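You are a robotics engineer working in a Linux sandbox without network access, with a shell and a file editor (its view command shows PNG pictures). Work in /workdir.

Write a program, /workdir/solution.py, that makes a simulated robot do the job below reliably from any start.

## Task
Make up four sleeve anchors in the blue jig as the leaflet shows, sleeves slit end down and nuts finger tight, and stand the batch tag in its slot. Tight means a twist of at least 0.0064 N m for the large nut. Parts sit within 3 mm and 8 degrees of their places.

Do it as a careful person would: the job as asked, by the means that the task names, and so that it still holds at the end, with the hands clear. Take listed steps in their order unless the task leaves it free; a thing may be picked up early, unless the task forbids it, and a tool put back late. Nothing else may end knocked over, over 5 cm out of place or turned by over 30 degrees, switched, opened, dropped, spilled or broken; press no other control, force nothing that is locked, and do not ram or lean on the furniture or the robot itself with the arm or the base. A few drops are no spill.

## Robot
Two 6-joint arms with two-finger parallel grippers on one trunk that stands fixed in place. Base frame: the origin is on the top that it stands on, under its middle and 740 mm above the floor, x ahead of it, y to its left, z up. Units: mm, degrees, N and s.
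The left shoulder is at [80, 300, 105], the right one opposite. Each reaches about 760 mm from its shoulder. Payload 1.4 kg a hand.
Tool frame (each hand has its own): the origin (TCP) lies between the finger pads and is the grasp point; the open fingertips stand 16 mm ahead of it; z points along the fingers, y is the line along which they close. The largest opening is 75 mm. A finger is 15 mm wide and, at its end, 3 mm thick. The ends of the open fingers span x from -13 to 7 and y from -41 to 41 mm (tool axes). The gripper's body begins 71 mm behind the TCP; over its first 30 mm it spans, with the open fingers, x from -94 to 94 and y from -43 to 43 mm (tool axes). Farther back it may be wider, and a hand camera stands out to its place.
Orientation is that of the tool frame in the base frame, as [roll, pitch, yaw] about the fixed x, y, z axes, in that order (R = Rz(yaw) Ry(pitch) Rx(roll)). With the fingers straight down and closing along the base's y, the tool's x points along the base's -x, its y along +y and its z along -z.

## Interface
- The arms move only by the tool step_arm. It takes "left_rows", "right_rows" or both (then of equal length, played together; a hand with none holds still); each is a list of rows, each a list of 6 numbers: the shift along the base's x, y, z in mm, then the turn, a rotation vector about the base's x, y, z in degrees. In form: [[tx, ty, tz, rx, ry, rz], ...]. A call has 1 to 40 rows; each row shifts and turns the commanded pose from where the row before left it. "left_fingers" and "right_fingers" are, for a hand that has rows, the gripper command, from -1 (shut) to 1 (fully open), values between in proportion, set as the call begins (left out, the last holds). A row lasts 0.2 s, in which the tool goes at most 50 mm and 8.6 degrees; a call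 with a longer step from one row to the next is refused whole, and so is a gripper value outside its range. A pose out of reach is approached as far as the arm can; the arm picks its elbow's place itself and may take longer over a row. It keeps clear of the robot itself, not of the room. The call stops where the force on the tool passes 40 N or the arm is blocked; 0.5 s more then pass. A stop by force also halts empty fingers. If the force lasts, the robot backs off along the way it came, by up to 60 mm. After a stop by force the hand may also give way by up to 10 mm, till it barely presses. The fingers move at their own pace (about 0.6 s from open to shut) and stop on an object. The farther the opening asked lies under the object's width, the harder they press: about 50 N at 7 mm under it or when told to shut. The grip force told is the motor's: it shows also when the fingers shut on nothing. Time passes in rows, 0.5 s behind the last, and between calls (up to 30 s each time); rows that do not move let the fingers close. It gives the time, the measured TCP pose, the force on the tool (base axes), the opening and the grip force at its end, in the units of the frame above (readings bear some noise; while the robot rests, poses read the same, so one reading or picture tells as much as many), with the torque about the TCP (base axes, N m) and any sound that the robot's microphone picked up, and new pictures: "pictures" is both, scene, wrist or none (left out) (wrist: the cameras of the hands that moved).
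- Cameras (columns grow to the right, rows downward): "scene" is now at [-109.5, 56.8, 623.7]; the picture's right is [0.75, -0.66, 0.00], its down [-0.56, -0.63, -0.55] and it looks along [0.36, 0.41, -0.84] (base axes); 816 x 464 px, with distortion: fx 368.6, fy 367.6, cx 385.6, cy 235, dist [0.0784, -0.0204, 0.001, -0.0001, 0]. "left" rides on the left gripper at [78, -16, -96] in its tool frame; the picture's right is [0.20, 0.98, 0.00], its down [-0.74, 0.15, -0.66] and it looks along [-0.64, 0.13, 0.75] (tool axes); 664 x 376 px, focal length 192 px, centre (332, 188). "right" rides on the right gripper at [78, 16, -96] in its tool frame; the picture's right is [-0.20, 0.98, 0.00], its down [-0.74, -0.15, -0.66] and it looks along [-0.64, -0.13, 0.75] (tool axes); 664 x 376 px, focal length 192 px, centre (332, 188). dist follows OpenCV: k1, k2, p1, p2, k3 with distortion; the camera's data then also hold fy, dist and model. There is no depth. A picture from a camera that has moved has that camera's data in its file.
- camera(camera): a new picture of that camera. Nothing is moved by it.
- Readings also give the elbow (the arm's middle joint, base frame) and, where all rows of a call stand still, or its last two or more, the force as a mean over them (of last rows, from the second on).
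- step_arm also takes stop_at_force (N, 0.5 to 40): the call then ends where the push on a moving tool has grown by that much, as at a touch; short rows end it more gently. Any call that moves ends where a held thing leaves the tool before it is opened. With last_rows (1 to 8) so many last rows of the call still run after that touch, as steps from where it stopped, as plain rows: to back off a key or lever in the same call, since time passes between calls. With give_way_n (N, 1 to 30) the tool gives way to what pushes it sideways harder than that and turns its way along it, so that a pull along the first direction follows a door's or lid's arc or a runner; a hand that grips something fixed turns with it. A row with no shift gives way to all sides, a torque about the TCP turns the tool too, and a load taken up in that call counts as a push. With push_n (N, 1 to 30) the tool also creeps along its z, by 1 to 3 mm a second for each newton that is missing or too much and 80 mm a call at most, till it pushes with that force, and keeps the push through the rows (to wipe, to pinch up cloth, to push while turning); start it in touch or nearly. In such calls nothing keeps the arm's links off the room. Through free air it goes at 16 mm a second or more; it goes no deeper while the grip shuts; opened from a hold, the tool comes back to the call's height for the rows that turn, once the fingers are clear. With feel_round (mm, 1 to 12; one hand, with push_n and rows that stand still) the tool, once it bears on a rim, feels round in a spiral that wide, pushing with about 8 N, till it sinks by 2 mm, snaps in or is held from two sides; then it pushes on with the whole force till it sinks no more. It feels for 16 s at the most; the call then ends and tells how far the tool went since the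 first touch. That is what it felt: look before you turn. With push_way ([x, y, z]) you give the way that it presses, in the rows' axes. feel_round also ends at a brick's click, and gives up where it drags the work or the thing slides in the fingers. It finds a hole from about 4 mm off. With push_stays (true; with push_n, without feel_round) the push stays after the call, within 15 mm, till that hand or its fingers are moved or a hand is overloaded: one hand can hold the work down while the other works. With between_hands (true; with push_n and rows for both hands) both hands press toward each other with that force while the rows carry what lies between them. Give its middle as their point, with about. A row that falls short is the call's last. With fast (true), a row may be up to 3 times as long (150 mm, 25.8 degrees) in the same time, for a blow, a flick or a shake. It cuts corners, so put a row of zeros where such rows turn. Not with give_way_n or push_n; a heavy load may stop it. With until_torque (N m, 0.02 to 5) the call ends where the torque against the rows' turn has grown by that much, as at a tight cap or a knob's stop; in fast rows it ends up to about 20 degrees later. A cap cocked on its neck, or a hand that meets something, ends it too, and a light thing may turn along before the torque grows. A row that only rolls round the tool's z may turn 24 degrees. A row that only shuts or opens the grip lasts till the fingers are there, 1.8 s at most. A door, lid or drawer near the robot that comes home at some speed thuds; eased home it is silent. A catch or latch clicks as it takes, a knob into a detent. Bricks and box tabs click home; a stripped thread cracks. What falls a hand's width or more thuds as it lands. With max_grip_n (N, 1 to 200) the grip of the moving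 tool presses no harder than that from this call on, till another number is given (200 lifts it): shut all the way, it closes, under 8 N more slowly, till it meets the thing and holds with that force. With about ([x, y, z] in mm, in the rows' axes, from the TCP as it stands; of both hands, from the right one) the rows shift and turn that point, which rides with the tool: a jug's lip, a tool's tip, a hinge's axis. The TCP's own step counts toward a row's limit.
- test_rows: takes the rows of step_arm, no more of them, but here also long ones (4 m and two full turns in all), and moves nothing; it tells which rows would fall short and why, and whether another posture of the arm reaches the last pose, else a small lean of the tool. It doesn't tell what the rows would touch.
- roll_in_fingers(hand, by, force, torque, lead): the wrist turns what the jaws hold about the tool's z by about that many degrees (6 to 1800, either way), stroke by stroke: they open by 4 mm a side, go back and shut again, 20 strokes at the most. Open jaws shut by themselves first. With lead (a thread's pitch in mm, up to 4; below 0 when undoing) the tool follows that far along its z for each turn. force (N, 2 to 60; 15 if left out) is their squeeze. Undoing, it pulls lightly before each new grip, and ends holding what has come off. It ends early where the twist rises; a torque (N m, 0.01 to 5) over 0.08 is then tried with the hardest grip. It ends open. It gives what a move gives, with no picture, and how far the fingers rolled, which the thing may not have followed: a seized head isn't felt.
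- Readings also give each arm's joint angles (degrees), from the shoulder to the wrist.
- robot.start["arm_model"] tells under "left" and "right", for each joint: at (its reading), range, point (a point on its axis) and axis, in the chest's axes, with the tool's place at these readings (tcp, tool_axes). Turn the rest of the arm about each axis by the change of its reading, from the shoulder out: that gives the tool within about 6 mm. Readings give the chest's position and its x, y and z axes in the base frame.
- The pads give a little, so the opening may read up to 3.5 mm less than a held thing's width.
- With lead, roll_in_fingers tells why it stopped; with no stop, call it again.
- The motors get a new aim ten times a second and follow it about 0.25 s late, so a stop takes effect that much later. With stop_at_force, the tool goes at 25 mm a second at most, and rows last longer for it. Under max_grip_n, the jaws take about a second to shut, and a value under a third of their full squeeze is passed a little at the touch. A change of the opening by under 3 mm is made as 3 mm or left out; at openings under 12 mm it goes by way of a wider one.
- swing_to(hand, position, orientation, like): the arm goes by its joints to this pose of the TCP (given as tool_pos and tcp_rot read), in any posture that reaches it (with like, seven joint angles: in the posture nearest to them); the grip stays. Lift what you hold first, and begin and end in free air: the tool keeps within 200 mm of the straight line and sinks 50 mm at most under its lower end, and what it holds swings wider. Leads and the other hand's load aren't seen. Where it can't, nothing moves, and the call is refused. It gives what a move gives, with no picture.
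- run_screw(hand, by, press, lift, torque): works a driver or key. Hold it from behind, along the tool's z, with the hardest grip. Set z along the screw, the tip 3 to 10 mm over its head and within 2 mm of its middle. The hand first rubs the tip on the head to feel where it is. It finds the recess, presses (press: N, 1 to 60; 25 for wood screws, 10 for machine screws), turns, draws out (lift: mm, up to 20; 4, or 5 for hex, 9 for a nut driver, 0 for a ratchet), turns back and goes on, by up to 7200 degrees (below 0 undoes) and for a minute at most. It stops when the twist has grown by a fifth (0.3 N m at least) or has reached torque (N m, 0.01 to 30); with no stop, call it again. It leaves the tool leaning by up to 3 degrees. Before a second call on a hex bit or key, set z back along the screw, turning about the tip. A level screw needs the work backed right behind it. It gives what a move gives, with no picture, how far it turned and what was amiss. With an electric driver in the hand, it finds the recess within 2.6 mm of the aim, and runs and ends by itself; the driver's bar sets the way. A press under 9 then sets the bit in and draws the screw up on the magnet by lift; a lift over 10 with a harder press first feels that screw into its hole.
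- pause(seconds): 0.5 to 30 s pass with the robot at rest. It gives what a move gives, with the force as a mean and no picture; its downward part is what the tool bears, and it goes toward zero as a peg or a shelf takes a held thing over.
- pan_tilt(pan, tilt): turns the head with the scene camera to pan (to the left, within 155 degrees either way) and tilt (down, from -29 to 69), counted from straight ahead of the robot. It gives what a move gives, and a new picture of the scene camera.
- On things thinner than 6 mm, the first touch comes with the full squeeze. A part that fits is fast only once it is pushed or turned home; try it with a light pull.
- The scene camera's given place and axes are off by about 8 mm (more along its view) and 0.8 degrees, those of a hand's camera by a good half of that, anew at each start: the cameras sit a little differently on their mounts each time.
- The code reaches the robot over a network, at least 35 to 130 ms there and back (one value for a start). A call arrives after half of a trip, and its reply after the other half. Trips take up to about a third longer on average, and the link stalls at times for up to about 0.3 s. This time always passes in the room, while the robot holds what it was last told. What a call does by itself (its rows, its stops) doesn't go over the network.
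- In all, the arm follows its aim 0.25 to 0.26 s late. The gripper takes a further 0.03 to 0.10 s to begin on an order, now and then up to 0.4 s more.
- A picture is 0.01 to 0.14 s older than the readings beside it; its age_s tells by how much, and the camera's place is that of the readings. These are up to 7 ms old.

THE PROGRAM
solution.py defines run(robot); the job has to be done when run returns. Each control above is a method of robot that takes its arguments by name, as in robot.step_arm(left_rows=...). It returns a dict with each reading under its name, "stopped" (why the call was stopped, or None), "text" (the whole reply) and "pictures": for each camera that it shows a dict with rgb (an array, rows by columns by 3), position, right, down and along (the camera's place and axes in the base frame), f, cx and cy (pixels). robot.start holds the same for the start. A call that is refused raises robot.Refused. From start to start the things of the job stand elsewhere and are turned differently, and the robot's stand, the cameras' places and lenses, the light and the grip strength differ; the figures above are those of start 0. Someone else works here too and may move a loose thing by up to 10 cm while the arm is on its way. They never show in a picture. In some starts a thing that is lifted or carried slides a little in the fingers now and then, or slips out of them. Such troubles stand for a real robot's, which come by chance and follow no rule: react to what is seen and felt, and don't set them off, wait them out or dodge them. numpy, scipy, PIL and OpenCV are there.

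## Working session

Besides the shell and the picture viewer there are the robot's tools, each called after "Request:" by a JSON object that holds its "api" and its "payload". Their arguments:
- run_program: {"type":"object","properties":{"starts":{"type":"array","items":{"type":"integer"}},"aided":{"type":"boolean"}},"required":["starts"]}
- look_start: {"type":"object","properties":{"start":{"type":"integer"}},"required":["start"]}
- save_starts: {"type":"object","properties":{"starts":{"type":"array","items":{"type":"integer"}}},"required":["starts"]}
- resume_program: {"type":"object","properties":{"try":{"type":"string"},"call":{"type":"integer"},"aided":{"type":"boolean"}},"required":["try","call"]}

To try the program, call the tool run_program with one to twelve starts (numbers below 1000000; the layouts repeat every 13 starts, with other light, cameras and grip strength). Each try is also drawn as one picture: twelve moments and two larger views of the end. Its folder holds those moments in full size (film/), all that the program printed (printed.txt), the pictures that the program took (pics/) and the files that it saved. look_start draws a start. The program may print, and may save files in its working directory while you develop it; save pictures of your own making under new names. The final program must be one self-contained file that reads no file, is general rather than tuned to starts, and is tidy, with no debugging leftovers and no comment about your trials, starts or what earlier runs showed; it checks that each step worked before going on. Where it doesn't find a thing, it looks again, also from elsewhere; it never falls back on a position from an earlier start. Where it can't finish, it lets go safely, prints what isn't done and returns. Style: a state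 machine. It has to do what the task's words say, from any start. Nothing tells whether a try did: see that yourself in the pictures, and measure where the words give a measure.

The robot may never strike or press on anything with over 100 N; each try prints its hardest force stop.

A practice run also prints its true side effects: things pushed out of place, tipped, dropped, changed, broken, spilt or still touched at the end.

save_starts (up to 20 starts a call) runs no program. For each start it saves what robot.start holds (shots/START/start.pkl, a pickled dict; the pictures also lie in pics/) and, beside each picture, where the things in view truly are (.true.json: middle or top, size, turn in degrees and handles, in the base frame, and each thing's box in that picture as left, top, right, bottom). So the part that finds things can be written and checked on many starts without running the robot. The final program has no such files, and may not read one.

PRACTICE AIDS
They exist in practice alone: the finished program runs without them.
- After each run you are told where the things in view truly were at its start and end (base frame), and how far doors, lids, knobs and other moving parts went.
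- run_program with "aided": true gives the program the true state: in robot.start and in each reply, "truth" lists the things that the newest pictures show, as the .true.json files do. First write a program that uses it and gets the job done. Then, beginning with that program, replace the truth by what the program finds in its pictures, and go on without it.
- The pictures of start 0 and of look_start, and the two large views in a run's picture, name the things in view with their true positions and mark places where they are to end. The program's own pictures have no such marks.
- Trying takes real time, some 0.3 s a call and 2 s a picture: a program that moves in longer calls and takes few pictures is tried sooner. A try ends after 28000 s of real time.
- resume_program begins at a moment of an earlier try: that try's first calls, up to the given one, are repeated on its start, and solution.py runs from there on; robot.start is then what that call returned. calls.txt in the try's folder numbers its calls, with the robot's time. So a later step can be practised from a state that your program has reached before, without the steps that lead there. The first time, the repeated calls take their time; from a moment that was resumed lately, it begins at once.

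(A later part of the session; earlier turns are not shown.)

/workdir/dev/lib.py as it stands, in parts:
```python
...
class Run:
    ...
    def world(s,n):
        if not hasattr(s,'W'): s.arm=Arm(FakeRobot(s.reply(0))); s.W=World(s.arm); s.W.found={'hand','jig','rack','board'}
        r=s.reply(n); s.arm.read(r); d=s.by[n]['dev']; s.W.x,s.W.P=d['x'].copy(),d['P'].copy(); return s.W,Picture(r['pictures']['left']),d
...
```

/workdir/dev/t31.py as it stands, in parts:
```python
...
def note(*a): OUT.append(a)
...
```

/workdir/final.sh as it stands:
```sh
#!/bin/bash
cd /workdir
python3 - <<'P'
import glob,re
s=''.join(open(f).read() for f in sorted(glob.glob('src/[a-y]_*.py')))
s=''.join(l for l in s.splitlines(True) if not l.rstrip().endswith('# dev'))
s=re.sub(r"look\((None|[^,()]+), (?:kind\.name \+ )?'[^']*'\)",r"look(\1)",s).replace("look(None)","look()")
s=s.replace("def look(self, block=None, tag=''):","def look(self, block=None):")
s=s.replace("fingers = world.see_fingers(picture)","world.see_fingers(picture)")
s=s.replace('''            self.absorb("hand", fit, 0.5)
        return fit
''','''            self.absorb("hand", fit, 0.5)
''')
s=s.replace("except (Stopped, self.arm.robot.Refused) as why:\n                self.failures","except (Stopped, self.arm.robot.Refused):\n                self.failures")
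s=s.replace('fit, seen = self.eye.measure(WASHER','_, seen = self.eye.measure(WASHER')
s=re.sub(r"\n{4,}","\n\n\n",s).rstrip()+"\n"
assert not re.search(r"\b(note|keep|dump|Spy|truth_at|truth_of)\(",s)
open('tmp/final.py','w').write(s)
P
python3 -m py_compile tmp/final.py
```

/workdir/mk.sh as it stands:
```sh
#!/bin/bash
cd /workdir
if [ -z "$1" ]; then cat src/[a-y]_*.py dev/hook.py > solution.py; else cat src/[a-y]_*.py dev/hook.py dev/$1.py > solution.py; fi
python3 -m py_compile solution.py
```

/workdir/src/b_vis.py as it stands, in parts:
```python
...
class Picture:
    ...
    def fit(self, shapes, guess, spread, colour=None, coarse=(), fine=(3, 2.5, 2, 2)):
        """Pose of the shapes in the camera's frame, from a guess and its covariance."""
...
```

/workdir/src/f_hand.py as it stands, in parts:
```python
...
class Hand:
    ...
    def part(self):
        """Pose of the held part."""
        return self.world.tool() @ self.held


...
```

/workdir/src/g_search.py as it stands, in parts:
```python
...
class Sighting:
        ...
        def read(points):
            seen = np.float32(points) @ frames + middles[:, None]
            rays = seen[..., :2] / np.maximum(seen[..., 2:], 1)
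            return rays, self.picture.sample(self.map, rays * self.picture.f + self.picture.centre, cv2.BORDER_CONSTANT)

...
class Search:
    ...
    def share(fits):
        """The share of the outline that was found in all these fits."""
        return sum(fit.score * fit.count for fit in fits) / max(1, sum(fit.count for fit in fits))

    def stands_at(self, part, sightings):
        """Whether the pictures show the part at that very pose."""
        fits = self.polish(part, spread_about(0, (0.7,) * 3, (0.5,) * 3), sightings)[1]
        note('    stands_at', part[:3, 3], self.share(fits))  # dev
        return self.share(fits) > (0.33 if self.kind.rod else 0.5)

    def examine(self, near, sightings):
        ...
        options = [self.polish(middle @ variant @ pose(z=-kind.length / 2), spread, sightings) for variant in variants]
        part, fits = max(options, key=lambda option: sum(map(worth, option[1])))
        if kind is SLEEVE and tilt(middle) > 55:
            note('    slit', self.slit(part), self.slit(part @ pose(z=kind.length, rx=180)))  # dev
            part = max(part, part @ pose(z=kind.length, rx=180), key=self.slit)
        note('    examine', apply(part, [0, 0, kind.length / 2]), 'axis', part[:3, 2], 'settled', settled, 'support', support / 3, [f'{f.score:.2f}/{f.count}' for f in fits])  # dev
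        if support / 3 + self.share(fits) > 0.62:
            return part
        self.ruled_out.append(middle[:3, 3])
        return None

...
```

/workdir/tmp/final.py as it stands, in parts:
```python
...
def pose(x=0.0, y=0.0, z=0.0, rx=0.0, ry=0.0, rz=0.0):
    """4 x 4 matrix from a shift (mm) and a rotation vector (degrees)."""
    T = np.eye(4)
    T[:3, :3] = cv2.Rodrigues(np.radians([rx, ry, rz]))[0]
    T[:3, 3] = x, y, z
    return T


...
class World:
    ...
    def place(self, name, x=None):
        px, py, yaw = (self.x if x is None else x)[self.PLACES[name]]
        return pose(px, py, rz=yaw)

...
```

```bash
cd /workdir; python3 - <<'P'
p='src/g_search.py'; s=open(p).read()
s=s.replace("        self.ruled_out.append(middle[:3, 3])\n","        self.ruled_out += [near, middle[:3, 3]]\n")
s=s.replace("""        return self.share(fits) > (0.33 if self.kind.rod else 0.5)""","""        return sum(fit.count for fit in fits) > 60 and self.share(fits) > (0.33 if self.kind.rod else 0.5)""")
s=s.replace("note('    stands_at', part[:3, 3], self.share(fits))","note('    stands_at', part[:3, 3], self.share(fits), sum(fit.count for fit in fits))")
open(p,'w').write(s)
P
grep -n "ruled_out" src/*.py; cat src/g_eye.py; cat src/f_hand.py
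```

```text
src/g_search.py:95:        self.sightings, self.ruled_out = [], []
src/g_search.py:153:        for middle in self.ruled_out:
src/g_search.py:231:        self.ruled_out += [near, middle[:3, 3]]


# ---------------------------------------------------------------- the hand's camera

HOUSING_IN_VIEW = [Box([-95, -75, -100], [10, 75, -66])]


class Eye:
    """Takes pictures with the hand's camera and keeps the world and the held part up to date."""

    def __init__(self, hand):
        self.hand, self.arm, self.world, self.stock = hand, hand.arm, hand.world, hand.stock
        self.picture = self.bare = None

    def look(self, block=None, tag=''):
        """Take in the newest picture. Returns how well that block was seen where it is expected."""
        world, hand = self.world, self.hand
        if "left" not in self.arm.reply["pictures"]:
            hand.follow([], free=False, look=True)
        picture = self.picture = Picture(self.arm.reply["pictures"]["left"])
        world.moved()
        text, before = f'  [{self.arm.robot.n}] {tag}:', world.tool()[:3, 3]  # dev
        if hand.kind is None and self.arm.width > 25:
            fingers = world.see_fingers(picture)
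            text += f' h{fingers.score * 100:.0f}'  # dev
        tool = world.view("hand", world.x)
        picture.cover(world.fingers() + HOUSING_IN_VIEW, tool, 1)
        self.bare = copy(picture)
        picture.cover(world.fingers() + HOUSING_IN_VIEW, tool, 3)
        if hand.kind:
            picture.cover([hand.kind.bulk], tool @ hand.held, 5)
        score = 0.0
        if block in world.found:
            fit = world.track(picture, block, self.stock.shapes(block))
            score = fit.score * (fit.count >= 60)
            text += f' {block} {fit.score * 100:.0f}/{fit.count}'  # dev
        note(text, 'shift', world.tool()[:3, 3] - before)  # dev
        keep(tag=tag, x=world.x, P=world.P, command=self.arm.command, sag=self.arm.sag, held=hand.held, kind=hand.kind and hand.kind.name, kept=deepcopy(self.stock.kept), fitted=deepcopy(self.stock.fitted))  # dev
        return score

    def find(self, block):
        """Whether the block is in the newest picture, where it was or anywhere else."""
        world, shapes = self.world, self.stock.shapes(block)
        known = world.measure(self.picture, block, shapes, world.x, world.P, ()) if block in world.found else None
        fit = world.find(self.picture, block, shapes, 0.42 if known is None else max(0.42, known.score + 0.08))
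        note('    find', block, known and (round(known.score, 2), known.count), fit and (round(fit.score, 2), fit.count), world.x[world.PLACES[block]])  # dev
        if fit is None and known is not None:
            fit = world.track(self.picture, block, shapes)
        keep(x=world.x, P=world.P)  # dev
        return fit is not None and fit.score > 0.42 and fit.count > 100

    def gauge(self):
        """Measure where the part sits in the fingers. Returns whether it was seen there."""
        hand, kind = self.hand, self.hand.kind
        picture = self.bare.only_green() if kind is TAG else self.bare
        tool = self.world.view("hand", self.world.x)
        fit = picture.fit(kind.outline, tool @ hand.taken @ pose(z=(inv(hand.taken) @ hand.held)[2, 3]), hand.doubt)
        slides = np.arange(-4 * hand.doubt[2, 2] ** 0.5, kind.length + 16 - inv(hand.taken)[2, 3], 2)
        other = best_fit(picture, kind.outline, [tool @ hand.taken @ pose(z=-s) for s in slides], hand.doubt)
        note(f'    gauge {fit.score:.2f}/{fit.count} {worth(fit):.0f}', six(inv(tool @ hand.taken) @ fit.pose), f'other {other.score:.2f}/{other.count} {worth(other):.0f}', six(inv(tool @ hand.taken) @ other.pose), truth_of(self))  # dev
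        if worth(other) > worth(fit) + 3:
            fit = other
        if fit.score > 0.42:
            hand.held = inv(tool) @ fit.pose
        return fit.score > 0.42

    def measure(self, kind, block, guesses, around=(), shift=0.7):
        """Fit of a part that has about one of these poses in a block, and the pose at which it is seen."""
        picture = self.bare.only_green() if kind is TAG else self.bare
        view = self.world.view(block, self.world.x)
        turn = {"nut": (0.4, 0.4, 2), "tag": (2, 2, 1)}.get(kind.name, (0.4, 0.4, 0.1))
        shapes = [*kind.outline, *(around or self.world.burying(self.world.place(block) @ guesses[0]))]
        fit = best_fit(picture, shapes, [view @ guess for guess in guesses], spread_about(0, (shift, shift, 0.6), turn))
        return fit, inv(view) @ fit.pose

    def sighting(self, kind):
        """The newest picture, made ready for seeking a part in it."""
        self.look(None, 'sight')
        for block in BLOCKS:
            self.world.track(self.picture, block, self.stock.shapes(block))
        keep(x=self.world.x, P=self.world.P)  # dev
        return Sighting(self.picture, self.world, self.stock, kind)


# ---------------------------------------------------------------- the hand

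HOUSING = [Box([-55, -45, -130], [30, 45, -66]), Box([30, -44, -130], [96, 12, -76]), Box([-94, -43, -110], [-50, 43, -55])]


class Stopped(Exception):
    """A move did not get to its end."""


class Dropped(Exception):
    """The part has left the fingers."""


def in_jaws(part):
    """The pose in the tool frame that a part takes when the jaws shut on it."""
    axis = unit(part[:3, 2] * [1, 0, 1])
    return frame([np.cross([0, 1, 0], axis), [0, 1, 0], axis], part[:3, 3] * [1, 0, 1])


def in_front(tool):
    """Whether the hand keeps in front of the leaflet, which leans back behind the arm's foot."""
    corners = apply(tool, np.vstack([box.corners for box in HOUSING] + [np.zeros(3)]))
    return (corners @ [1, 0, 0.5]).min() > 15


class Hand:
    """Takes the tool to true poses, clear of the things on the table."""

    def __init__(self, arm, world, stock):
        self.arm, self.world, self.stock, self.foot = arm, world, stock, arm.chain.foot
        self.kind = None                               # what is held
        self.taken = self.held = np.eye(4)             # its pose in the tool frame, at first and now
        self.doubt = None                              # covariance of the first

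    def bearing(self, point):
        return heading(point[:2] - self.foot)

    def polar(self, radius, bearing, z, lean=0, turn=0):
        a = np.radians(bearing)
        return hand_pose([*(self.foot + radius * np.array([np.cos(a), np.sin(a)])), z], bearing + turn, lean)

    def overlook(self, radius, bearing, turn=0):
        """A high pose from which the table is seen at that distance from the arm's foot."""
        return self.polar(radius, bearing, 150 + 0.5 * (radius - 170), 0.18 * (radius - 170), turn)

    def radius(self, point):
        return norm(point[:2] - self.foot)

    def joints(self, T, margin=1.5):
        """Joint angles for a pose, or None where it is out of reach."""
        bearing = self.bearing(T[:3, 3])
        q = self.world.joints(T, np.array([-bearing, 10, 100, 60, 90, wrap(heading(-T[:2, 0]) - bearing)]))
        return q if self.arm.chain.margin(q) > margin else None

    def highest(self, T, wish):
        """That pose raised by as much of wish as the arm reaches."""
        return next((pose(z=z) @ T for z in np.arange(wish, 0, -6) if self.joints(pose(z=z) @ T, 2.5) is not None), T)

    def aloft(self, T):
        """A pose high over that one, tipped outward as far as the arm needs it."""
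        T = self.drawn_in(T, 280)
        around = np.cross(unit(np.r_[T[:2, 3] - self.foot, 0]), [0, 0, 1])
        options = (frame((pose(0, 0, 0, *around * tip) @ T)[:3, :3].T, [*T[:2, 3], 190]) for tip in range(0, 80, 10))
        return next((X for X in options if self.joints(X, 2.5) is not None), T)

    def drawn_in(self, T, radius):
        """That pose, no farther from the arm's foot than radius."""
        out = T[:2, 3] - self.foot
        return pose(*out * min(0, radius / norm(out) - 1)) @ T

    def allows(self, poses, room):
        """Whether the arm can take these poses with that much room between the hand and its own body."""
        joints = [self.joints(T, 3) for T in poses]
        if any(q is None for q in joints):
            return False
        tried = [self.drawn_in(T, self.radius(T[:3, 3]) - room) for T in poses if self.radius(T[:3, 3]) < 250]
        tried += [self.drawn_in(T, self.radius(T[:3, 3]) - room / 3) for T in map(self.arm.chain.forward, joints)]
        start, end = (self.bearing(T[:3, 3]) for T in (self.arm.reading, poses[0]))
        arc = np.linspace(end, start, int(abs(end - start) / 40) + 1, endpoint=False)[::-1]
        return self.arm.permits([self.polar(280, bearing, 150, 10) for bearing in arc], tried)

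    def obstacles(self, but=(0, 0), within=0):
        """What stands on the table as rows of x, y, z and a radius, but for what is near a point."""
        balls = [np.zeros((0, 4))]
        for name in self.world.found & set(BLOCKS):
            own = np.vstack([shape.balls() for shape in self.stock.shapes(name)])
            balls.append(np.c_[apply(self.world.place(name), own[:, :3]), own[:, 3]])
        balls = np.vstack(balls)
        return balls[norm(balls[:, :2] - but[:2], axis=1) >= within]

    @staticmethod
    def gap(solids, T, balls):
        """Least distance of solids in the frame T from the balls."""
        balls = balls[norm(balls[:, :2] - T[:2, 3], axis=1) < 200]
        points = apply(inv(T), balls[:, :3])
        return min((solid.distance(points) - balls[:, 3]).min(initial=99) for solid in solids)

    def headroom(self, solids, T):
        """Least height of solids in the frame T over what lies under them."""
        corners = apply(T, np.vstack([solid.corners for solid in solids]))
        return (corners[:, 2] - self.world.ground(corners)).min()

    def clearance(self, T, balls):
        """Least distance of the hand and its load from the obstacles and the table."""
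        groups = [(HOUSING + self.world.fingers(), T)] + ([([self.kind.bulk], T @ self.held)] if self.kind else [])
        return min(min(self.gap(solids, X, balls), self.headroom(solids, X)) for solids, X in groups)

    def fits_in(self, T, width, balls, margin):
        """Whether the open hand has room at this pose. The jaws may be down on the ground."""
        standing = balls[(balls[:, 3] > 0) | (balls[:, 2] > self.world.ground(balls[:, :3]) + 25)]
        return self.gap(jaws(width), T, standing) > margin and self.gap(jaws(width), T, balls) > 0 \
            and min(self.gap(HOUSING, T, balls), self.headroom(HOUSING, T)) > 6

    def follow(self, path, look=False, **options):
        if any(q is None for q in path):
            raise Stopped("out of reach")
        while len(path) > 35:
            self.follow(path[:30], **dict(options, rest=0))
            path = path[30:]
        if look:
            options.update(pictures="wrist", rest=max(2, options.get("rest", 0)))
        done = self.arm.follow(path, **options)
        note('      .', self.arm.robot.n, self.world.tool()[:3, 3], 'F', self.arm.force, 'w', self.arm.width, self.arm.reply['stopped'] or '', [l for l in self.arm.reply['text'].split('\n') if 'reach' in l or 'sound' in l] or '')  # dev
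        if self.kind and ("left the" in (self.arm.reply["stopped"] or "") or self.arm.width < self.kind.widths[0] - 3):
            raise Dropped
        if not done:
            raise Stopped(self.arm.reply["stopped"] or "out of reach")

    def slide(self, T, step=12, **options):
        """Go to a pose in a straight line."""
        now, q, path = self.world.tool(), self.arm.q, []
        shift, turn = T[:3, 3] - now[:3, 3], turn_of(T @ inv(now))
        count = int(max(norm(shift) / step, norm(turn) / 5)) + 1
        for share in np.arange(1, count + 1) / count:
            X = pose(0, 0, 0, *turn * share) @ now
            X[:3, 3] = now[:3, 3] + shift * share
            path.append(self.world.joints(X, q))
            q = q if path[-1] is None else path[-1]
        self.follow(path, **options)

    def settle(self, T, point=(0, 0, 0), within=0.45, tries=4):
        """Nudge the tool until a point of it is where that pose puts it."""
        for _ in range(tries):
            miss = apply(self.world.tool(), point) - apply(T, point)
            if norm(miss[:2]) < within and abs(miss[2]) < 1.2 or norm(self.arm.force) > 6:
                return
            self.slide(T, rest=0)

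    def travel(self, T, **options):
        """Swing to a pose, by the first of a few routes that is clear."""
        goal = self.joints(T, 0.5)
        if goal is None:
            raise Stopped("out of reach")
        ends, balls, best = (self.world.tool(), T), self.obstacles(), (-np.inf, None)
        rise, fall = (self.joints(self.highest(self.drawn_in(X, 280), max(0, 190 - X[2, 3])), 0.5) for X in ends)
        up, down = (self.joints(self.aloft(X), 0.5) for X in ends)
        for route in ([goal], [fall, goal], [rise, goal], [rise, fall, goal], [up, goal], [down, goal],
                      [rise, up, down, fall, goal]):
            if all(q is not None for q in route):
                legs = [self.arm.between(a, b) for a, b in zip([self.arm.q, *route], route)]
                gap = min(self.clearance(self.world.tool(q=q), balls) for leg in legs for q in leg)
                if gap > best[0] + 1:
                    best = gap, legs
                if gap > 12:
                    break
        note('    travel legs', len(best[1]), 'gap', best[0])  # dev
        for leg in best[1][:-1]:
            self.follow(leg, rest=0)
        self.follow(best[1][-1], **options)

    def visit(self, T, **options):
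        """Travel to a viewpoint, or as near to it as the arm gets."""
        with suppress(Stopped):
            self.travel(T, look=True, **options)

    def rise(self, height=142):
        """Go straight up to a height that clears the anchors, or as far as the arm can."""
        tool = self.world.tool()
        if tool[2, 3] < height - 3:
            self.slide(self.highest(tool, height - tool[2, 3]), step=10, free=False)

    def spin(self, points, yaws, lean=0, step=18, **options):
        """Turn the tool about the upright, from one point and yaw to another."""
        count = int(abs(yaws[1] - yaws[0]) / (step + 0.01)) + 2
        path = [self.joints(hand_pose(point, yaw, lean), 0.3)
                for point, yaw in zip(np.linspace(*points, count), np.linspace(*yaws, count))]
        self.follow(path[1:], free=False, fast=True, **options)

    def twist(self, count):
        """Mean of some readings of the torque about the upright."""
        total = 0.0
        for _ in range(count):
            self.arm.follow([], free=False)
            total += self.arm.reply["left_wrist_torque"][2]
        return total / count

    def set_fingers(self, width, rest=3, **options):
        self.follow([], free=False, rest=rest, left_fingers=width / 37.5 - 1, **options)

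    def part(self):
        """Pose of the held part."""
        return self.world.tool() @ self.held


class Winder:
    """Turns a nut by half turns. The aim at either end of a stroke is corrected by its last miss."""

    STROKES = 11           # from the bolt's end down to the washer
    OPENING = 28
    ABOVE, FEEL, GRIP = 134, 128.5, 118     # the TCP's height: clear of any nut, of a seated nut, and round either

    def __init__(self, hand, axis):
        self.hand, self.axis, self.point = hand, axis, np.r_[axis, self.GRIP]
        self.yaws, self.bias = hand.bearing(axis) + np.array([90, -90]), np.zeros((2, 3))

    def miss(self):
        return self.hand.world.tool()[:3, 3] - self.point

    def go(self, height, **options):
        T = hand_pose([*self.axis, height], self.yaws[0])
        self.hand.slide(T, step=6, **options)
        self.hand.settle(T, within=0.6, tries=2)

    def pinch(self, squeeze):
        """Shut the fingers. Returns whether there is a nut between them."""
        self.hand.set_fingers(0, rest=1, max_grip_n=squeeze)
        return self.hand.arm.width > NUT.widths[0]

    def stands_high(self):
        """Come over the bolt, and feel for a nut just above where it is to end."""
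        hand, above = self.hand, np.r_[self.axis, self.ABOVE]
        hand.set_fingers(self.OPENING, rest=1)
        if norm(self.miss()[:2]) > 15:
            hand.travel(hand_pose(above, self.yaws[0]))
        hand.spin((hand.world.tool()[:3, 3], above), (heading(-hand.world.tool()[:2, 0]), self.yaws[0]))
        self.go(self.FEEL)
        high = self.pinch(20)
        note('    high', high, hand.arm.width, self.miss())  # dev
        hand.set_fingers(self.OPENING, rest=1)
        return high

    def turn(self, press, squeeze):
        """Take the nut and turn it, aiming lower than it stands by press. Returns whether there is a nut."""
        if not self.pinch(squeeze):
            self.hand.set_fingers(self.OPENING)
            return False
        self.hand.spin(self.bias + self.point - [[0, 0, press], [0, 0, press + 0.9]], self.yaws)
        note('    stroke', self.miss(), self.bias.ravel(), self.hand.arm.force, self.hand.arm.reply['left_wrist_torque'], self.hand.arm.width)  # dev
        return True

    def ease(self):
        self.hand.slide(hand_pose(self.point + self.bias[1], self.yaws[1]), free=False, rest=0)

    def let_go(self):
        self.hand.set_fingers(self.OPENING, rest=1)
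        self.bias[1, :2] -= 0.6 * self.miss()[:2]

    def turn_back(self):
        self.hand.spin(self.bias[::-1] + self.point, self.yaws[::-1], step=24)
        note('    back', self.miss())  # dev
        self.bias[0] -= 0.7 * self.miss()
        self.bias[1, 2] = self.bias[0, 2]
```

```bash
cd /workdir; echo 103 > dev/case.txt; ./mk.sh x12
```

```text
(no output)
```

Request:
{"api": "resume_program", "payload": {"try": "033_start103", "call": 55, "aided": true}}

```text
start 103: the program ran to its end; ended at 221 s after 55 calls; force stops 0; side effects: none; picture: runs/037_start103/film.png
truly, at the start (base frame, mm): long anchor bolt middle [349.0, 44.0, 58.0], turned 106.0 degrees; long slit sleeve middle [366.0, -14.0, 46.0], turned 116.0 degrees; large washer middle [325.0, 533.0, 24.0], turned 113.0 degrees; long anchor bolt middle [296.0, 28.0, 58.0], turned 106.0 degrees; long slit sleeve middle [312.0, -29.0, 46.0], turned 81.0 degrees; large washer middle [274.0, 511.0, 24.0], turned 113.0 degrees; long anchor bolt middle [242.0, 13.0, 58.0], turned 106.0 degrees; long slit sleeve middle [258.0, -45.0, 46.0], turned 141.0 degrees; large washer middle [222.0, 489.0, 24.0], turned 113.0 degrees; long anchor bolt middle [188.0, -2.0, 58.0], turned 106.0 degrees; long slit sleeve middle [204.0, -60.0, 46.0], turned 106.0 degrees; large washer middle [171.0, 467.0, 24.0], turned 113.0 degrees; batch tag middle [106.0, 470.0, 42.0], turned 113.0 degrees; large nut middle [303.0, 584.0, 19.0], turned 113.0 degrees; large nut middle [252.0, 562.0, 19.0], turned 126.0 degrees; large nut middle [200.0, 540.0, 19.0], turned 139.0 degrees
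truly, at the end (base frame, mm): long anchor bolt middle [349.0, 44.0, 58.0], turned 106.0 degrees; long slit sleeve middle [366.0, -14.0, 46.0], turned 116.0 degrees; large washer middle [325.0, 533.0, 24.0], turned 113.0 degrees; long anchor bolt middle [296.0, 28.0, 58.0], turned 106.0 degrees; long slit sleeve middle [312.0, -29.0, 46.0], turned 81.0 degrees; large washer middle [274.0, 511.0, 24.0], turned 113.0 degrees; long anchor bolt middle [215.0, 183.0, 58.0], turned -157.0 degrees; long slit sleeve middle [258.0, -45.0, 46.0], turned 141.0 degrees; long anchor bolt middle [214.0, 238.0, 58.0], turned -167.0 degrees; long slit sleeve middle [204.0, -60.0, 46.0], turned 106.0 degrees; batch tag middle [106.0, 470.0, 42.0], turned 113.0 degrees; large nut middle [303.0, 584.0, 19.0], turned 113.0 degrees; large nut middle [252.0, 562.0, 19.0], turned 126.0 degrees; large nut middle [149.0, 518.0, 19.0], turned 152.0 degrees; red box middle [215.0, -380.0, 21.0], turned -176.0 degrees; counter tray right inner wall middle [215.0, -506.0, 2.0], turned to 0.0 degrees (shut 90.0, open 0.0)
truly, parts that move: counter tray right inner wall turns from 90 (shut) to 0 (open) degrees: 0 at the start, 0 to 0 on the way, 0 at the end; counter tray right front ear turns from 90 (shut) to 0 (open) degrees: 0 at the start, 0 to 0 on the way, 0 at the end; counter tray right wall top turns from 90 (shut) to 0 (open) degrees: 0 at the start, 0 to 0 on the way, 0 at the end
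```

```bash
cd /workdir; grep -E "area|likeliest|examine|stands_at|truth|locate|GIVEUP|FELL|^[A-Z_]+ " runs/037_start103/dev.txt | cut -c1-260; echo 100 > dev/case.txt
```

```text
MISSING bolt (0, -28) t 131.60
SEARCH bolt (0, -28) t 131.60
    area [252.33  14.64   0.  ]
    stands_at [197.82  -2.02   8.  ] 0.07 240
    stands_at [251.48  13.99   8.  ] 0.17 239
    examine [251.27  13.98  58.92] axis [-0.    0.02  1.  ] settled False support 0.18 ['0.63/81', '0.67/81', '0.47/82']
    truth [([242.0, 14.0, 58.0], 133.0, 0)]
REACH bolt (0, -28) t 171.30
    locate 0.56/82 [ 0.12 -0.22  0.09  0.01 -0.11 -0.  ] ('TRUTH', [242.0, 14.0, 58.0], 133.0, 0)
TAKE bolt (0, -28) t 177.30
    locate 0.61/82 [ 0.05  0.34 -0.2   0.04  0.06 -0.  ] ('TRUTH', [242.0, 14.0, 58.0], 133.0, 0)
LIFT bolt (0, -28) t 186.60
CARRY bolt (0, -28) t 190.30
AIM bolt (0, -28) t 196.10
INSERT bolt (0, -28) t 201.70
SEAT bolt (0, -28) t 205.70
CHECK bolt (0, -28) t 211.50
JUDGE bolt (0, -28) t 214.60
ADVANCE bolt (0, -28) t 214.60
CHOOSE bolt (0, -28) t 214.60
FINISH bolt (0, -28) t 214.60
```

Request:
{"api": "resume_program", "payload": {"try": "033_start100", "call": 604, "aided": true}}

```text
start 100: the program ran to its end; ended at 1028 s after 55 calls; force stops 0; side effects: none; picture: runs/038_start100/film.png
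truly, at the start (base frame, mm): long anchor bolt middle [315.0, 175.0, 58.0], turned 125.0 degrees; long slit sleeve middle [349.0, 126.0, 46.0], turned 135.0 degrees; large washer middle [315.0, 630.0, 24.0], turned 122.0 degrees; long anchor bolt middle [269.0, 143.0, 58.0], turned 125.0 degrees; long slit sleeve middle [303.0, 94.0, 46.0], turned 100.0 degrees; large washer middle [268.0, 601.0, 24.0], turned 122.0 degrees; long anchor bolt middle [222.0, 112.0, 58.0], turned 125.0 degrees; long slit sleeve middle [256.0, 62.0, 46.0], turned 160.0 degrees; large washer middle [220.0, 571.0, 24.0], turned 122.0 degrees; long anchor bolt middle [176.0, 80.0, 58.0], turned 125.0 degrees; long slit sleeve middle [210.0, 30.0, 46.0], turned 125.0 degrees; large washer middle [172.0, 542.0, 24.0], turned 122.0 degrees; batch tag middle [108.0, 535.0, 42.0], turned 122.0 degrees; large nut middle [286.0, 678.0, 19.0], turned 122.0 degrees; large nut middle [238.0, 648.0, 19.0], turned 135.0 degrees; large nut middle [190.0, 619.0, 19.0], turned 148.0 degrees
truly, at the end (base frame, mm): long anchor bolt middle [215.0, 226.0, 58.0], turned 161.0 degrees; long slit sleeve middle [215.0, 226.0, 56.0], turned -179.0 degrees; large washer middle [215.0, 226.0, 96.0], turned 41.0 degrees; long slit sleeve middle [215.0, 394.0, 57.0], turned 124.0 degrees; large washer middle [216.0, 394.0, 96.0], turned 97.0 degrees; long anchor bolt middle [215.0, 338.0, 58.0], turned 38.0 degrees; long slit sleeve middle [215.0, 338.0, 57.0], turned 165.0 degrees; large washer middle [215.0, 281.0, 96.0], turned 59.0 degrees; long slit sleeve middle [215.0, 282.0, 57.0], turned -138.0 degrees; large washer middle [215.0, 338.0, 96.0], turned 84.0 degrees; batch tag middle [109.0, 533.0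, 42.0], turned 122.0 degrees; large nut middle [215.0, 282.0, 112.0], turned -8.0 degrees; large nut middle [215.0, 338.0, 103.0], turned -168.0 degrees; red box middle [215.0, -280.0, 21.0], turned -176.0 degrees; counter tray right front ear middle [307.0, -474.0, 2.0], turned to 0.0 degrees (shut 90.0, open 0.0); counter tray right inner wall middle [215.0, -406.0, 2.0], turned to 0.0 degrees (shut 90.0, open 0.0)
truly, parts that move: counter tray right front ear turns from 90 (shut) to 0 (open) degrees: 0 at the start, 0 to 0 on the way, 0 at the end; counter tray right inner wall turns from 90 (shut) to 0 (open) degrees: 0 at the start, 0 to 0 on the way, 0 at the end
```

```bash
cd /workdir; grep -E "area|likeliest|examine|stands_at|truth|locate|GIVEUP|FELL|^[A-Z_]+ " runs/038_start100/dev.txt | cut -c1-260
```

```text
MISSING nut (0, -28) t 935.70
SEARCH nut (0, -28) t 935.70
    area [190.35 613.86   0.  ]
    likeliest [114.7  561.82  20.38] 3.62 1.08
    examine [115.67 561.73  19.56] axis [0. 0. 1.] settled True support 0.31 ['0.52/74', '0.22/77', '0.35/78']
    truth [([114.0, 567.0, 19.0], 151.0, 0)]
REACH nut (0, -28) t 977.70
    locate 0.32/76 [-0.67 -0.09 -0.03  0.    0.    0.3 ] ('TRUTH', [114.0, 567.0, 19.0], 151.0, 0)
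    locate 0.38/77 [-0.83 -0.14 -0.01 -0.   -0.    4.75] ('TRUTH', [114.0, 567.0, 19.0], 151.0, 0)
TAKE nut (0, -28) t 984.10
    locate 0.27/76 [ -0.36  -0.47  -0.04   0.    -0.01 -19.64] ('TRUTH', [114.0, 567.0, 19.0], 151.0, 0)
LIFT nut (0, -28) t 990.10
CARRY nut (0, -28) t 994.00
AIM nut (0, -28) t 999.70
SET_ON nut (0, -28) t 1005.40
START_THREAD nut (0, -28) t 1012.40
CHECK nut (0, -28) t 1020.00
ADVANCE nut (0, -28) t 1020.00
CHOOSE nut (0, -28) t 1021.20
FINISH nut (0, -28) t 1021.20
```

```bash
cd /workdir; cp -r src tmp/src_b5; ./final.sh; awk 'length>125{print FILENAME": "FNR": "length}' tmp/final.py; python3 -m pyflakes tmp/final.py 2>/dev/null; cp tmp/final.py solution.py; cp tmp/final.py tmp/final_v2.py; wc -l solution.py; diff tmp/final_v1.py tmp/final_v2.py
```

```text
tmp/final.py: 1848: 126
1930 solution.py
14c14
< from itertools import product
---
> from itertools import chain, product
774a775,780
> def in_front(tool):
>     """Whether the hand keeps in front of the leaflet, which leans back behind the arm's foot."""
>     corners = apply(tool, np.vstack([box.corners for box in HOUSING] + [np.zeros(3)]))
>     return (corners @ [1, 0, 0.5]).min() > 15
> 
> 
1247,1250c1253,1259
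<     def likeliest(self):
<         """The place that most looks like the part in the newest pictures, if any does."""
<         middle, score = self.breed(self.scatter(200000, self.sightings[-3:]), self.sightings[-6:])
<         return middle[:3, 3] if score > 0.4 else None
---
>     def likeliest(self, sightings):
>         """Up to three places that look like the part in these pictures, each sought once the last is ruled out."""
>         for _ in range(3):
>             middle, score = self.breed(self.scatter(200000, sightings), sightings)
>             if score < 0.35:
>                 return
>             yield middle[:3, 3]
1266,1268c1275,1277
<     def share(self, part):
<         """The share of the outline that the newest pictures show of a part at that very pose."""
<         fits = self.polish(part, spread_about(0, (0.7,) * 3, (0.5,) * 3), self.sightings[-3:])[1]
---
>     @staticmethod
>     def share(fits):
>         """The share of the outline that was found in all these fits."""
1271,1273c1280,1287
<     def examine(self, near):
<         """The pose of the part's foot from the last few, close pictures; None if it is not the part."""
<         kind, sightings = self.kind, self.sightings[-3:]
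---
>     def stands_at(self, part, sightings):
>         """Whether the pictures show the part at that very pose."""
>         fits = self.polish(part, spread_about(0, (0.7,) * 3, (0.5,) * 3), sightings)[1]
>         return sum(fit.count for fit in fits) > 60 and self.share(fits) > (0.33 if self.kind.rod else 0.5)
> 
>     def examine(self, near, sightings):
>         """The pose of the part's foot from close pictures of a place; None if the part is not there."""
>         kind = self.kind
1296c1310
<         if support / 3 > 0.2 and sum(map(worth, fits)) > 0.08 * sum(fit.count for fit in fits):
---
>         if support / 3 + self.share(fits) > 0.62:
1298c1312
<         self.ruled_out.append(near)
---
>         self.ruled_out += [near, middle[:3, 3]]
1322c1336
< TOUR = (-75, -38, 0, 38, 75)                                                  # bearings that cover the table
---
> TOUR = [*product([200], (-80, -30, 20, 70)), *product([360], range(-80, 96, 25))]       # distances and bearings
1795,1807c1809,1815
<     def sight(self, views):
<         for view in views:
<             self.hand.visit(view, left_fingers=-0.2)
<             self.hunt.sightings.append(self.eye.sighting(self.kind))
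< 
<     def close_views(self, point):
<         """Low poses from which a point is seen from different sides."""
<         hand, balls = self.hand, self.hand.obstacles()
<         for turn in (60, 0, -60):
<             yaw = hand.bearing(point) + turn
<             views = (hand_pose(point + [0, 0, z], yaw, lean) @ pose(x=back)
<                      for z in (65, 95, 125, 155) for lean, back in ((25, 20), (10, 0), (0, -30), (35, 50)))
<             view = next((T for T in views if hand.clearance(T, balls) > 18 and hand.allows([T], 10)), None)
---
>     def sight(self, point, distances):
>         """Look at a point from three sides, each time from the first of these distances that will do."""
>         hand, balls, sightings = self.hand, self.hand.obstacles(), []
>         for turns in ((60, 35), (0, 15), (-60, -35)):
>             views = (hand_pose(point, hand.bearing(point) + turn, lean) @ pose(x=-aside, z=-distance)
>                      for turn in turns for distance in distances for lean, aside in ((25, 8), (10, 10), (0, 30), (40, 0)))
>             view = next((T for T in views if hand.clearance(T, balls) > 18 and in_front(T) and hand.allows([T], 10)), None)
1809c1817,1827
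<                 yield view
---
>                 hand.visit(view, left_fingers=-0.2)
>                 sightings.append(self.eye.sighting(self.kind))
>         self.hunt.sightings += sightings
>         return sightings
> 
>     def areas(self):
>         """The middles of the patches of table that are searched, beginning where the part last was."""
>         last = self.hunt.near * [1, 1, 0]
>         others = [apply(self.world.place(self.kind.holder), [x, 0, 0]) for x in (-80, 80)]
>         others += [self.hand.polar(radius, bearing, 0)[:3, 3] for radius, bearing in TOUR]
>         return [last, *sorted(others, key=lambda point: norm(point - last))]
1812,1819c1830,1836
<         """Look about where the part last was, then farther off, and take a close look at what may be it."""
<         hand, hunt, kind = self.hand, self.hunt, self.kind
<         radius, bearing = hand.radius(hunt.near), hand.bearing(hunt.near)
<         sweeps = [[(radius - 20, bearing + offset) for offset in (0, 18, -18)]]
<         sweeps += [[(180, b), (290, b + 12), (330, b - 12)] for b in sorted(TOUR, key=lambda b: abs(b - bearing))]
<         for sweep in sweeps:
<             self.sight(hand.overlook(np.clip(r, 170, 340), np.clip(b, -90, 100)) for r, b in sweep)
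<             if sweep is sweeps[0] and self.fell_back():
---
>         """Look over one area after another, and take a close look at what may be the part."""
>         hunt, kind = self.hunt, self.kind
>         for k, area in enumerate(self.areas()):
>             wide = self.sight(area + [0, 0, 15], (180, 150, 120, 90))
>             if not wide:
>                 continue
>             if self.fell_back(wide):
1821,1827c1838,1853
<             point = hunt.likeliest()
<             views = [] if point is None else list(self.close_views(point))
<             self.sight(views)
<             part = hunt.examine(point) if views else None
<             if part is not None:
<                 return self.found(part)
<         raise GiveUp(f"a {self.kind.name} has gone astray and was not found")
---
>             for point in chain(self.holes_under(area) if k == 0 else (), hunt.likeliest(wide)):
>                 close = self.sight(point, (60, 90, 120, 150))
>                 part = hunt.examine(point, close or wide)
>                 if part is not None:
>                     return self.found(part)
>         raise GiveUp(f"a {kind.name} has gone astray and was not found")
> 
>     def free_spots(self):
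>         """The poses that the part has in the empty spots of its holder."""
>         kind, holder = self.kind, self.world.place(self.kind.holder)
>         return {spot: holder @ pose(*spot, kind.foot, rz=90) for spot in kind.spots if spot not in self.stock.kept[kind.name]}
> 
>     def holes_under(self, point):
>         """Where a rod's middle is if it has dropped back into a hole of the rack near that point."""
>         return [apply(part, [0, 0, self.kind.length / 2]) for part in self.free_spots().values()
>                 if self.kind.rod and norm(part[:2, 3] - point[:2]) < 28]
1829c1855
<     def fell_back(self):
---
>     def fell_back(self, sightings):
1831,1834c1857,1859
<         kind, kept = self.kind, self.stock.kept[self.kind.name]
<         for spot in set(kind.spots) - set(kept) if kind is not NUT else ():
<             if self.hunt.share(self.world.place(kind.holder) @ pose(*spot, kind.foot, rz=90)) > (0.33 if kind.rod else 0.5):
<                 kept.append(spot)
---
>         for spot, part in self.free_spots().items():
>             if self.kind is not NUT and self.hunt.stands_at(part, sightings):
>                 self.stock.kept[self.kind.name].append(spot)
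```

```bash
cd /workdir; python3 - <<'P'
p='src/h_job.py'; s=open(p).read()
s=s.replace("""        kind, holder = self.kind, self.world.place(self.kind.holder)
        return {spot: holder @ pose(*spot, kind.foot, rz=90) for spot in kind.spots if spot not in self.stock.kept[kind.name]}
""","""        kind, holder, kept = self.kind, self.world.place(self.kind.holder), self.stock.kept[self.kind.name]
        return {spot: holder @ pose(*spot, kind.foot, rz=90) for spot in kind.spots if spot not in kept}
""")
open(p,'w').write(s)
P
./final.sh; awk 'length>125{print FILENAME": "FNR": "length}' tmp/final.py; cp tmp/final.py solution.py; cp tmp/final.py tmp/final_v2.py
```

```text
(no output)
```

Request:
{"api": "run_program", "payload": {"starts": [104,105,106,107]}}

```text
start 104: the program ran to its end; ended at 1621 s after 1226 calls; force stops 0; side effects: none; picture: runs/039_start104/film.png
truly, at the start (base frame, mm): long anchor bolt middle [305.0, 93.0, 58.0], turned 114.0 degrees; long slit sleeve middle [329.0, 38.0, 46.0], turned 124.0 degrees; large washer middle [297.0, 581.0, 24.0], turned 92.0 degrees; long anchor bolt middle [254.0, 70.0, 58.0], turned 114.0 degrees; long slit sleeve middle [278.0, 15.0, 46.0], turned 89.0 degrees; large washer middle [241.0, 578.0, 24.0], turned 92.0 degrees; long anchor bolt middle [203.0, 47.0, 58.0], turned 114.0 degrees; long slit sleeve middle [227.0, -8.0, 46.0], turned 149.0 degrees; large washer middle [185.0, 576.0, 24.0], turned 92.0 degrees; long anchor bolt middle [151.0, 24.0, 58.0], turned 114.0 degrees; long slit sleeve middle [176.0, -31.0, 46.0], turned 114.0 degrees; large washer middle [129.0, 574.0, 24.0], turned 92.0 degrees; batch tag middle [70.0, 599.0, 42.0], turned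 92.0 degrees; large nut middle [295.0, 637.0, 19.0], turned 92.0 degrees; large nut middle [239.0, 634.0, 19.0], turned 105.0 degrees; large nut middle [183.0, 632.0, 19.0], turned 118.0 degrees
truly, at the end (base frame, mm): long anchor bolt middle [215.0, 226.0, 58.0], turned 64.0 degrees; long slit sleeve middle [215.0, 226.0, 57.0], turned 151.0 degrees; large washer middle [215.0, 225.0, 96.0], turned -6.0 degrees; long anchor bolt middle [215.0, 338.0, 58.0], turned 36.0 degrees; long slit sleeve middle [215.0, 338.0, 57.0], turned -147.0 degrees; large washer middle [216.0, 282.0, 96.0], turned 20.0 degrees; long anchor bolt middle [215.0, 282.0, 58.0], turned 118.0 degrees; long slit sleeve middle [215.0, 282.0, 57.0], turned -148.0 degrees; large washer middle [215.0, 338.0, 96.0], turned 74.0 degrees; large nut middle [215.0, 226.0, 103.0], turned 92.0 degrees; large nut middle [215.0, 282.0, 103.0], turned 112.0 degrees; large nut middle [215.0, 338.0, 103.0], turned 135.0 degrees; red box middle [215.0, -280.0, 21.0], turned -176.0 degrees; counter tray right front ear middle [307.0, -474.0, 2.0], turned to 0.0 degrees (shut 90.0, open 0.0); counter tray right inner wall middle [215.0, -406.0, 2.0], turned to 0.0 degrees (shut 90.0, open 0.0); counter tray right outer wall middle [215.0, -470.0, 2.0], turned to 0.0 degrees (shut 90.0, open 0.0)
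truly, parts that move: counter tray right front ear turns from 90 (shut) to 0 (open) degrees: 0 at the start, 0 to 0 on the way, 0 at the end; counter tray right inner wall turns from 90 (shut) to 0 (open) degrees: 0 at the start, 0 to 0 on the way, 0 at the end; counter tray right outer wall turns from 90 (shut) to 0 (open) degrees: 0 at the start, 0 to 0 on the way, 0 at the end

start 105: the program ran to its end; ended at 1678 s after 1225 calls; force stops 0; side effects: none; picture: runs/039_start105/film.png
truly, at the start (base frame, mm): long anchor bolt middle [330.0, 58.0, 58.0], turned 115.0 degrees; long slit sleeve middle [355.0, 3.0, 46.0], turned 125.0 degrees; large washer middle [356.0, 565.0, 24.0], turned 93.0 degrees; long anchor bolt middle [280.0, 34.0, 58.0], turned 115.0 degrees; long slit sleeve middle [305.0, -20.0, 46.0], turned 90.0 degrees; large washer middle [300.0, 562.0, 24.0], turned 93.0 degrees; long anchor bolt middle [229.0, 11.0, 58.0], turned 115.0 degrees; long slit sleeve middle [254.0, -44.0, 46.0], turned 150.0 degrees; large washer middle [244.0, 560.0, 24.0], turned 93.0 degrees; long anchor bolt middle [178.0, -12.0, 58.0], turned 115.0 degrees; long slit sleeve middle [203.0, -67.0, 46.0], turned 115.0 degrees; large washer middle [188.0, 557.0, 24.0], turned 93.0 degrees; batch tag middle [129.0, 582.0, 42.0], turned 93.0 degrees; large nut middle [353.0, 621.0, 19.0], turned 93.0 degrees; large nut middle [297.0, 618.0, 19.0], turned 106.0 degrees; large nut middle [241.0, 615.0, 19.0], turned 119.0 degrees
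truly, at the end (base frame, mm): long anchor bolt middle [215.0, 226.0, 58.0], turned 67.0 degrees; long slit sleeve middle [216.0, 226.0, 57.0], turned 149.0 degrees; large washer middle [216.0, 226.0, 96.0], turned 5.0 degrees; long slit sleeve middle [215.0, 394.0, 57.0], turned 106.0 degrees; large washer middle [215.0, 394.0, 96.0], turned 78.0 degrees; long slit sleeve middle [215.0, 282.0, 57.0], turned -170.0 degrees; large washer middle [215.0, 282.0, 96.0], turned 29.0 degrees; long anchor bolt middle [215.0, 338.0, 58.0], turned 50.0 degrees; long slit sleeve middle [215.0, 338.0, 57.0], turned 143.0 degrees; large washer middle [215.0, 338.0, 96.0], turned 40.0 degrees; large nut middle [215.0, 226.0, 103.0], turned 94.0 degrees; large nut middle [215.0, 394.0, 103.0], turned 151.0 degrees; large nut middle [215.0, 282.0, 103.0], turned 113.0 degrees; large nut middle [215.0, 338.0, 103.0], turned -167.0 degrees; red box middle [215.0, -280.0, 21.0], turned -176.0 degrees; counter tray right front ear middle [307.0, -474.0, 2.0], turned to 0.0 degrees (shut 90.0, open 0.0)
truly, parts that move: counter tray right front ear turns from 90 (shut) to 0 (open) degrees: 0 at the start, 0 to 0 on the way, 0 at the end

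start 106: the program ran to its end; ended at 1717 s after 1220 calls; force stops 0; side effects: none; picture: runs/039_start106/film.png
truly, at the start (base frame, mm): long anchor bolt middle [280.0, -20.0, 58.0], turned 51.0 degrees; long slit sleeve middle [242.0, -67.0, 46.0], turned 61.0 degrees; large washer middle [352.0, 611.0, 24.0], turned 91.0 degrees; long anchor bolt middle [236.0, 15.0, 58.0], turned 51.0 degrees; long slit sleeve middle [198.0, -32.0, 46.0], turned 26.0 degrees; large washer middle [296.0, 610.0, 24.0], turned 91.0 degrees; long anchor bolt middle [192.0, 50.0, 58.0], turned 51.0 degrees; long slit sleeve middle [155.0, 3.0, 46.0], turned 86.0 degrees; large washer middle [240.0, 609.0, 24.0], turned 91.0 degrees; long anchor bolt middle [148.0, 85.0, 58.0], turned 51.0 degrees; long slit sleeve middle [111.0, 38.0, 46.0], turned 51.0 degrees; large washer middle [184.0, 608.0, 24.0], turned 91.0 degrees; batch tag middle [125.0, 635.0, 42.0], turned 91.0 degrees; large nut middle [351.0, 667.0, 19.0], turned 91.0 degrees; large nut middle [295.0, 666.0, 19.0], turned 104.0 degrees; large nut middle [239.0, 665.0, 19.0], turned 117.0 degrees
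truly, at the end (base frame, mm): long anchor bolt middle [215.0, 226.0, 58.0], turned 21.0 degrees; long slit sleeve middle [215.0, 226.0, 57.0], turned 76.0 degrees; large washer middle [215.0, 225.0, 96.0], turned 83.0 degrees; long anchor bolt middle [215.0, 394.0, 58.0], turned -10.0 degrees; long slit sleeve middle [215.0, 394.0, 57.0], turned 26.0 degrees; large washer middle [215.0, 394.0, 96.0], turned 53.0 degrees; long anchor bolt middle [215.0, 282.0, 58.0], turned 52.0 degrees; long slit sleeve middle [215.0, 282.0, 57.0], turned 170.0 degrees; large washer middle [215.0, 281.0, 96.0], turned -7.0 degrees; long anchor bolt middle [215.0, 338.0, 58.0], turned -20.0 degrees; long slit sleeve middle [215.0, 338.0, 57.0], turned 46.0 degrees; large washer middle [215.0, 338.0, 96.0], turned 3.0 degrees; large nut middle [215.0, 226.0, 103.0], turned 154.0 degrees; large nut middle [215.0, 394.0, 103.0], turned 154.0 degrees; large nut middle [215.0, 282.0, 103.0], turned 115.0 degrees; large nut middle [215.0, 338.0, 103.0], turned 136.0 degrees

start 107: the program ran to its end; ended at 1633 s after 1275 calls; force stops 0; side effects: none; picture: runs/039_start107/film.png
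truly, at the start (base frame, mm): long anchor bolt middle [270.0, 123.0, 58.0], turned 84.0 degrees; long slit sleeve middle [264.0, 64.0, 46.0], turned 94.0 degrees; large washer middle [295.0, 560.0, 24.0], turned 87.0 degrees; long anchor bolt middle [215.0, 129.0, 58.0], turned 84.0 degrees; long slit sleeve middle [208.0, 69.0, 46.0], turned 59.0 degrees; large washer middle [239.0, 563.0, 24.0], turned 87.0 degrees; long anchor bolt middle [159.0, 135.0, 58.0], turned 84.0 degrees; long slit sleeve middle [153.0, 75.0, 46.0], turned 119.0 degrees; large washer middle [183.0, 566.0, 24.0], turned 87.0 degrees; long anchor bolt middle [103.0, 141.0, 58.0], turned 84.0 degrees; long slit sleeve middle [97.0, 81.0, 46.0], turned 84.0 degrees; large washer middle [127.0, 568.0, 24.0], turned 87.0 degrees; batch tag middle [70.0, 599.0, 42.0], turned 87.0 degrees; large nut middle [297.0, 616.0, 19.0], turned 87.0 degrees; large nut middle [241.0, 619.0, 19.0], turned 100.0 degrees; large nut middle [185.0, 622.0, 19.0], turned 113.0 degrees
truly, at the end (base frame, mm): long slit sleeve middle [215.0, 226.0, 57.0], turned 116.0 degrees; large washer middle [215.0, 225.0, 96.0], turned 7.0 degrees; long slit sleeve middle [215.0, 394.0, 57.0], turned 36.0 degrees; long slit sleeve middle [215.0, 282.0, 57.0], turned 177.0 degrees; large washer middle [215.0, 282.0, 96.0], turned -8.0 degrees; long slit sleeve middle [216.0, 338.0, 57.0], turned 75.0 degrees; large nut middle [215.0, 226.0, 103.0], turned 97.0 degrees; large nut middle [215.0, 394.0, 103.0], turned 150.0 degrees; large nut middle [215.0, 282.0, 103.0], turned 115.0 degrees; large nut middle [215.0, 338.0, 103.0], turned 134.0 degrees; red box middle [215.0, -280.0, 21.0], turned -176.0 degrees;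 counter tray right front ear middle [307.0, -474.0, 2.0], turned to 0.0 degrees (shut 90.0, open 0.0); counter tray right inner wall middle [215.0, -406.0, 2.0], turned to 0.0 degrees (shut 90.0, open 0.0); counter tray right wall top middle [215.0, -438.0, 2.0], turned to 0.0 degrees (shut 90.0, open 0.0); counter tray right outer wall middle [215.0, -470.0, 2.0], turned to 0.0 degrees (shut 90.0, open 0.0); drilled bolt holder middle [184.0, 102.0, 17.0], turned 84.0 degrees
truly, parts that move: counter tray right front ear turns from 90 (shut) to 0 (open) degrees: 0 at the start, 0 to 0 on the way, 0 at the end; counter tray right inner wall turns from 90 (shut) to 0 (open) degrees: 0 at the start, 0 to 0 on the way, 0 at the end; counter tray right wall top turns from 90 (shut) to 0 (open) degrees: 0 at the start, 0 to 0 on the way, 0 at the end; counter tray right outer wall turns from 90 (shut) to 0 (open) degrees: 0 at the start, 0 to 0 on the way, 0 at the end
```

```bash
cd /workdir; for s in 104 105 106 107; do echo == $s; cat runs/039_start$s/printed.txt; ls runs/039_start$s/film | tail -3; ls runs/039_start$s/pics | tail -4; done
```

```text
== 104
09_1133s.png
10_1326s.png
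11_1621s.png
899_left.json
899_left.png
955_left.json
955_left.png
== 105
09_1110s.png
10_1366s.png
11_1678s.png
888_left.json
888_left.png
943_left.json
943_left.png
== 106
09_1138s.png
10_1401s.png
11_1717s.png
906_left.json
906_left.png
960_left.json
960_left.png
== 107
09_1099s.png
10_1353s.png
11_1633s.png
944_left.json
944_left.png
948_left.json
948_left.png
```

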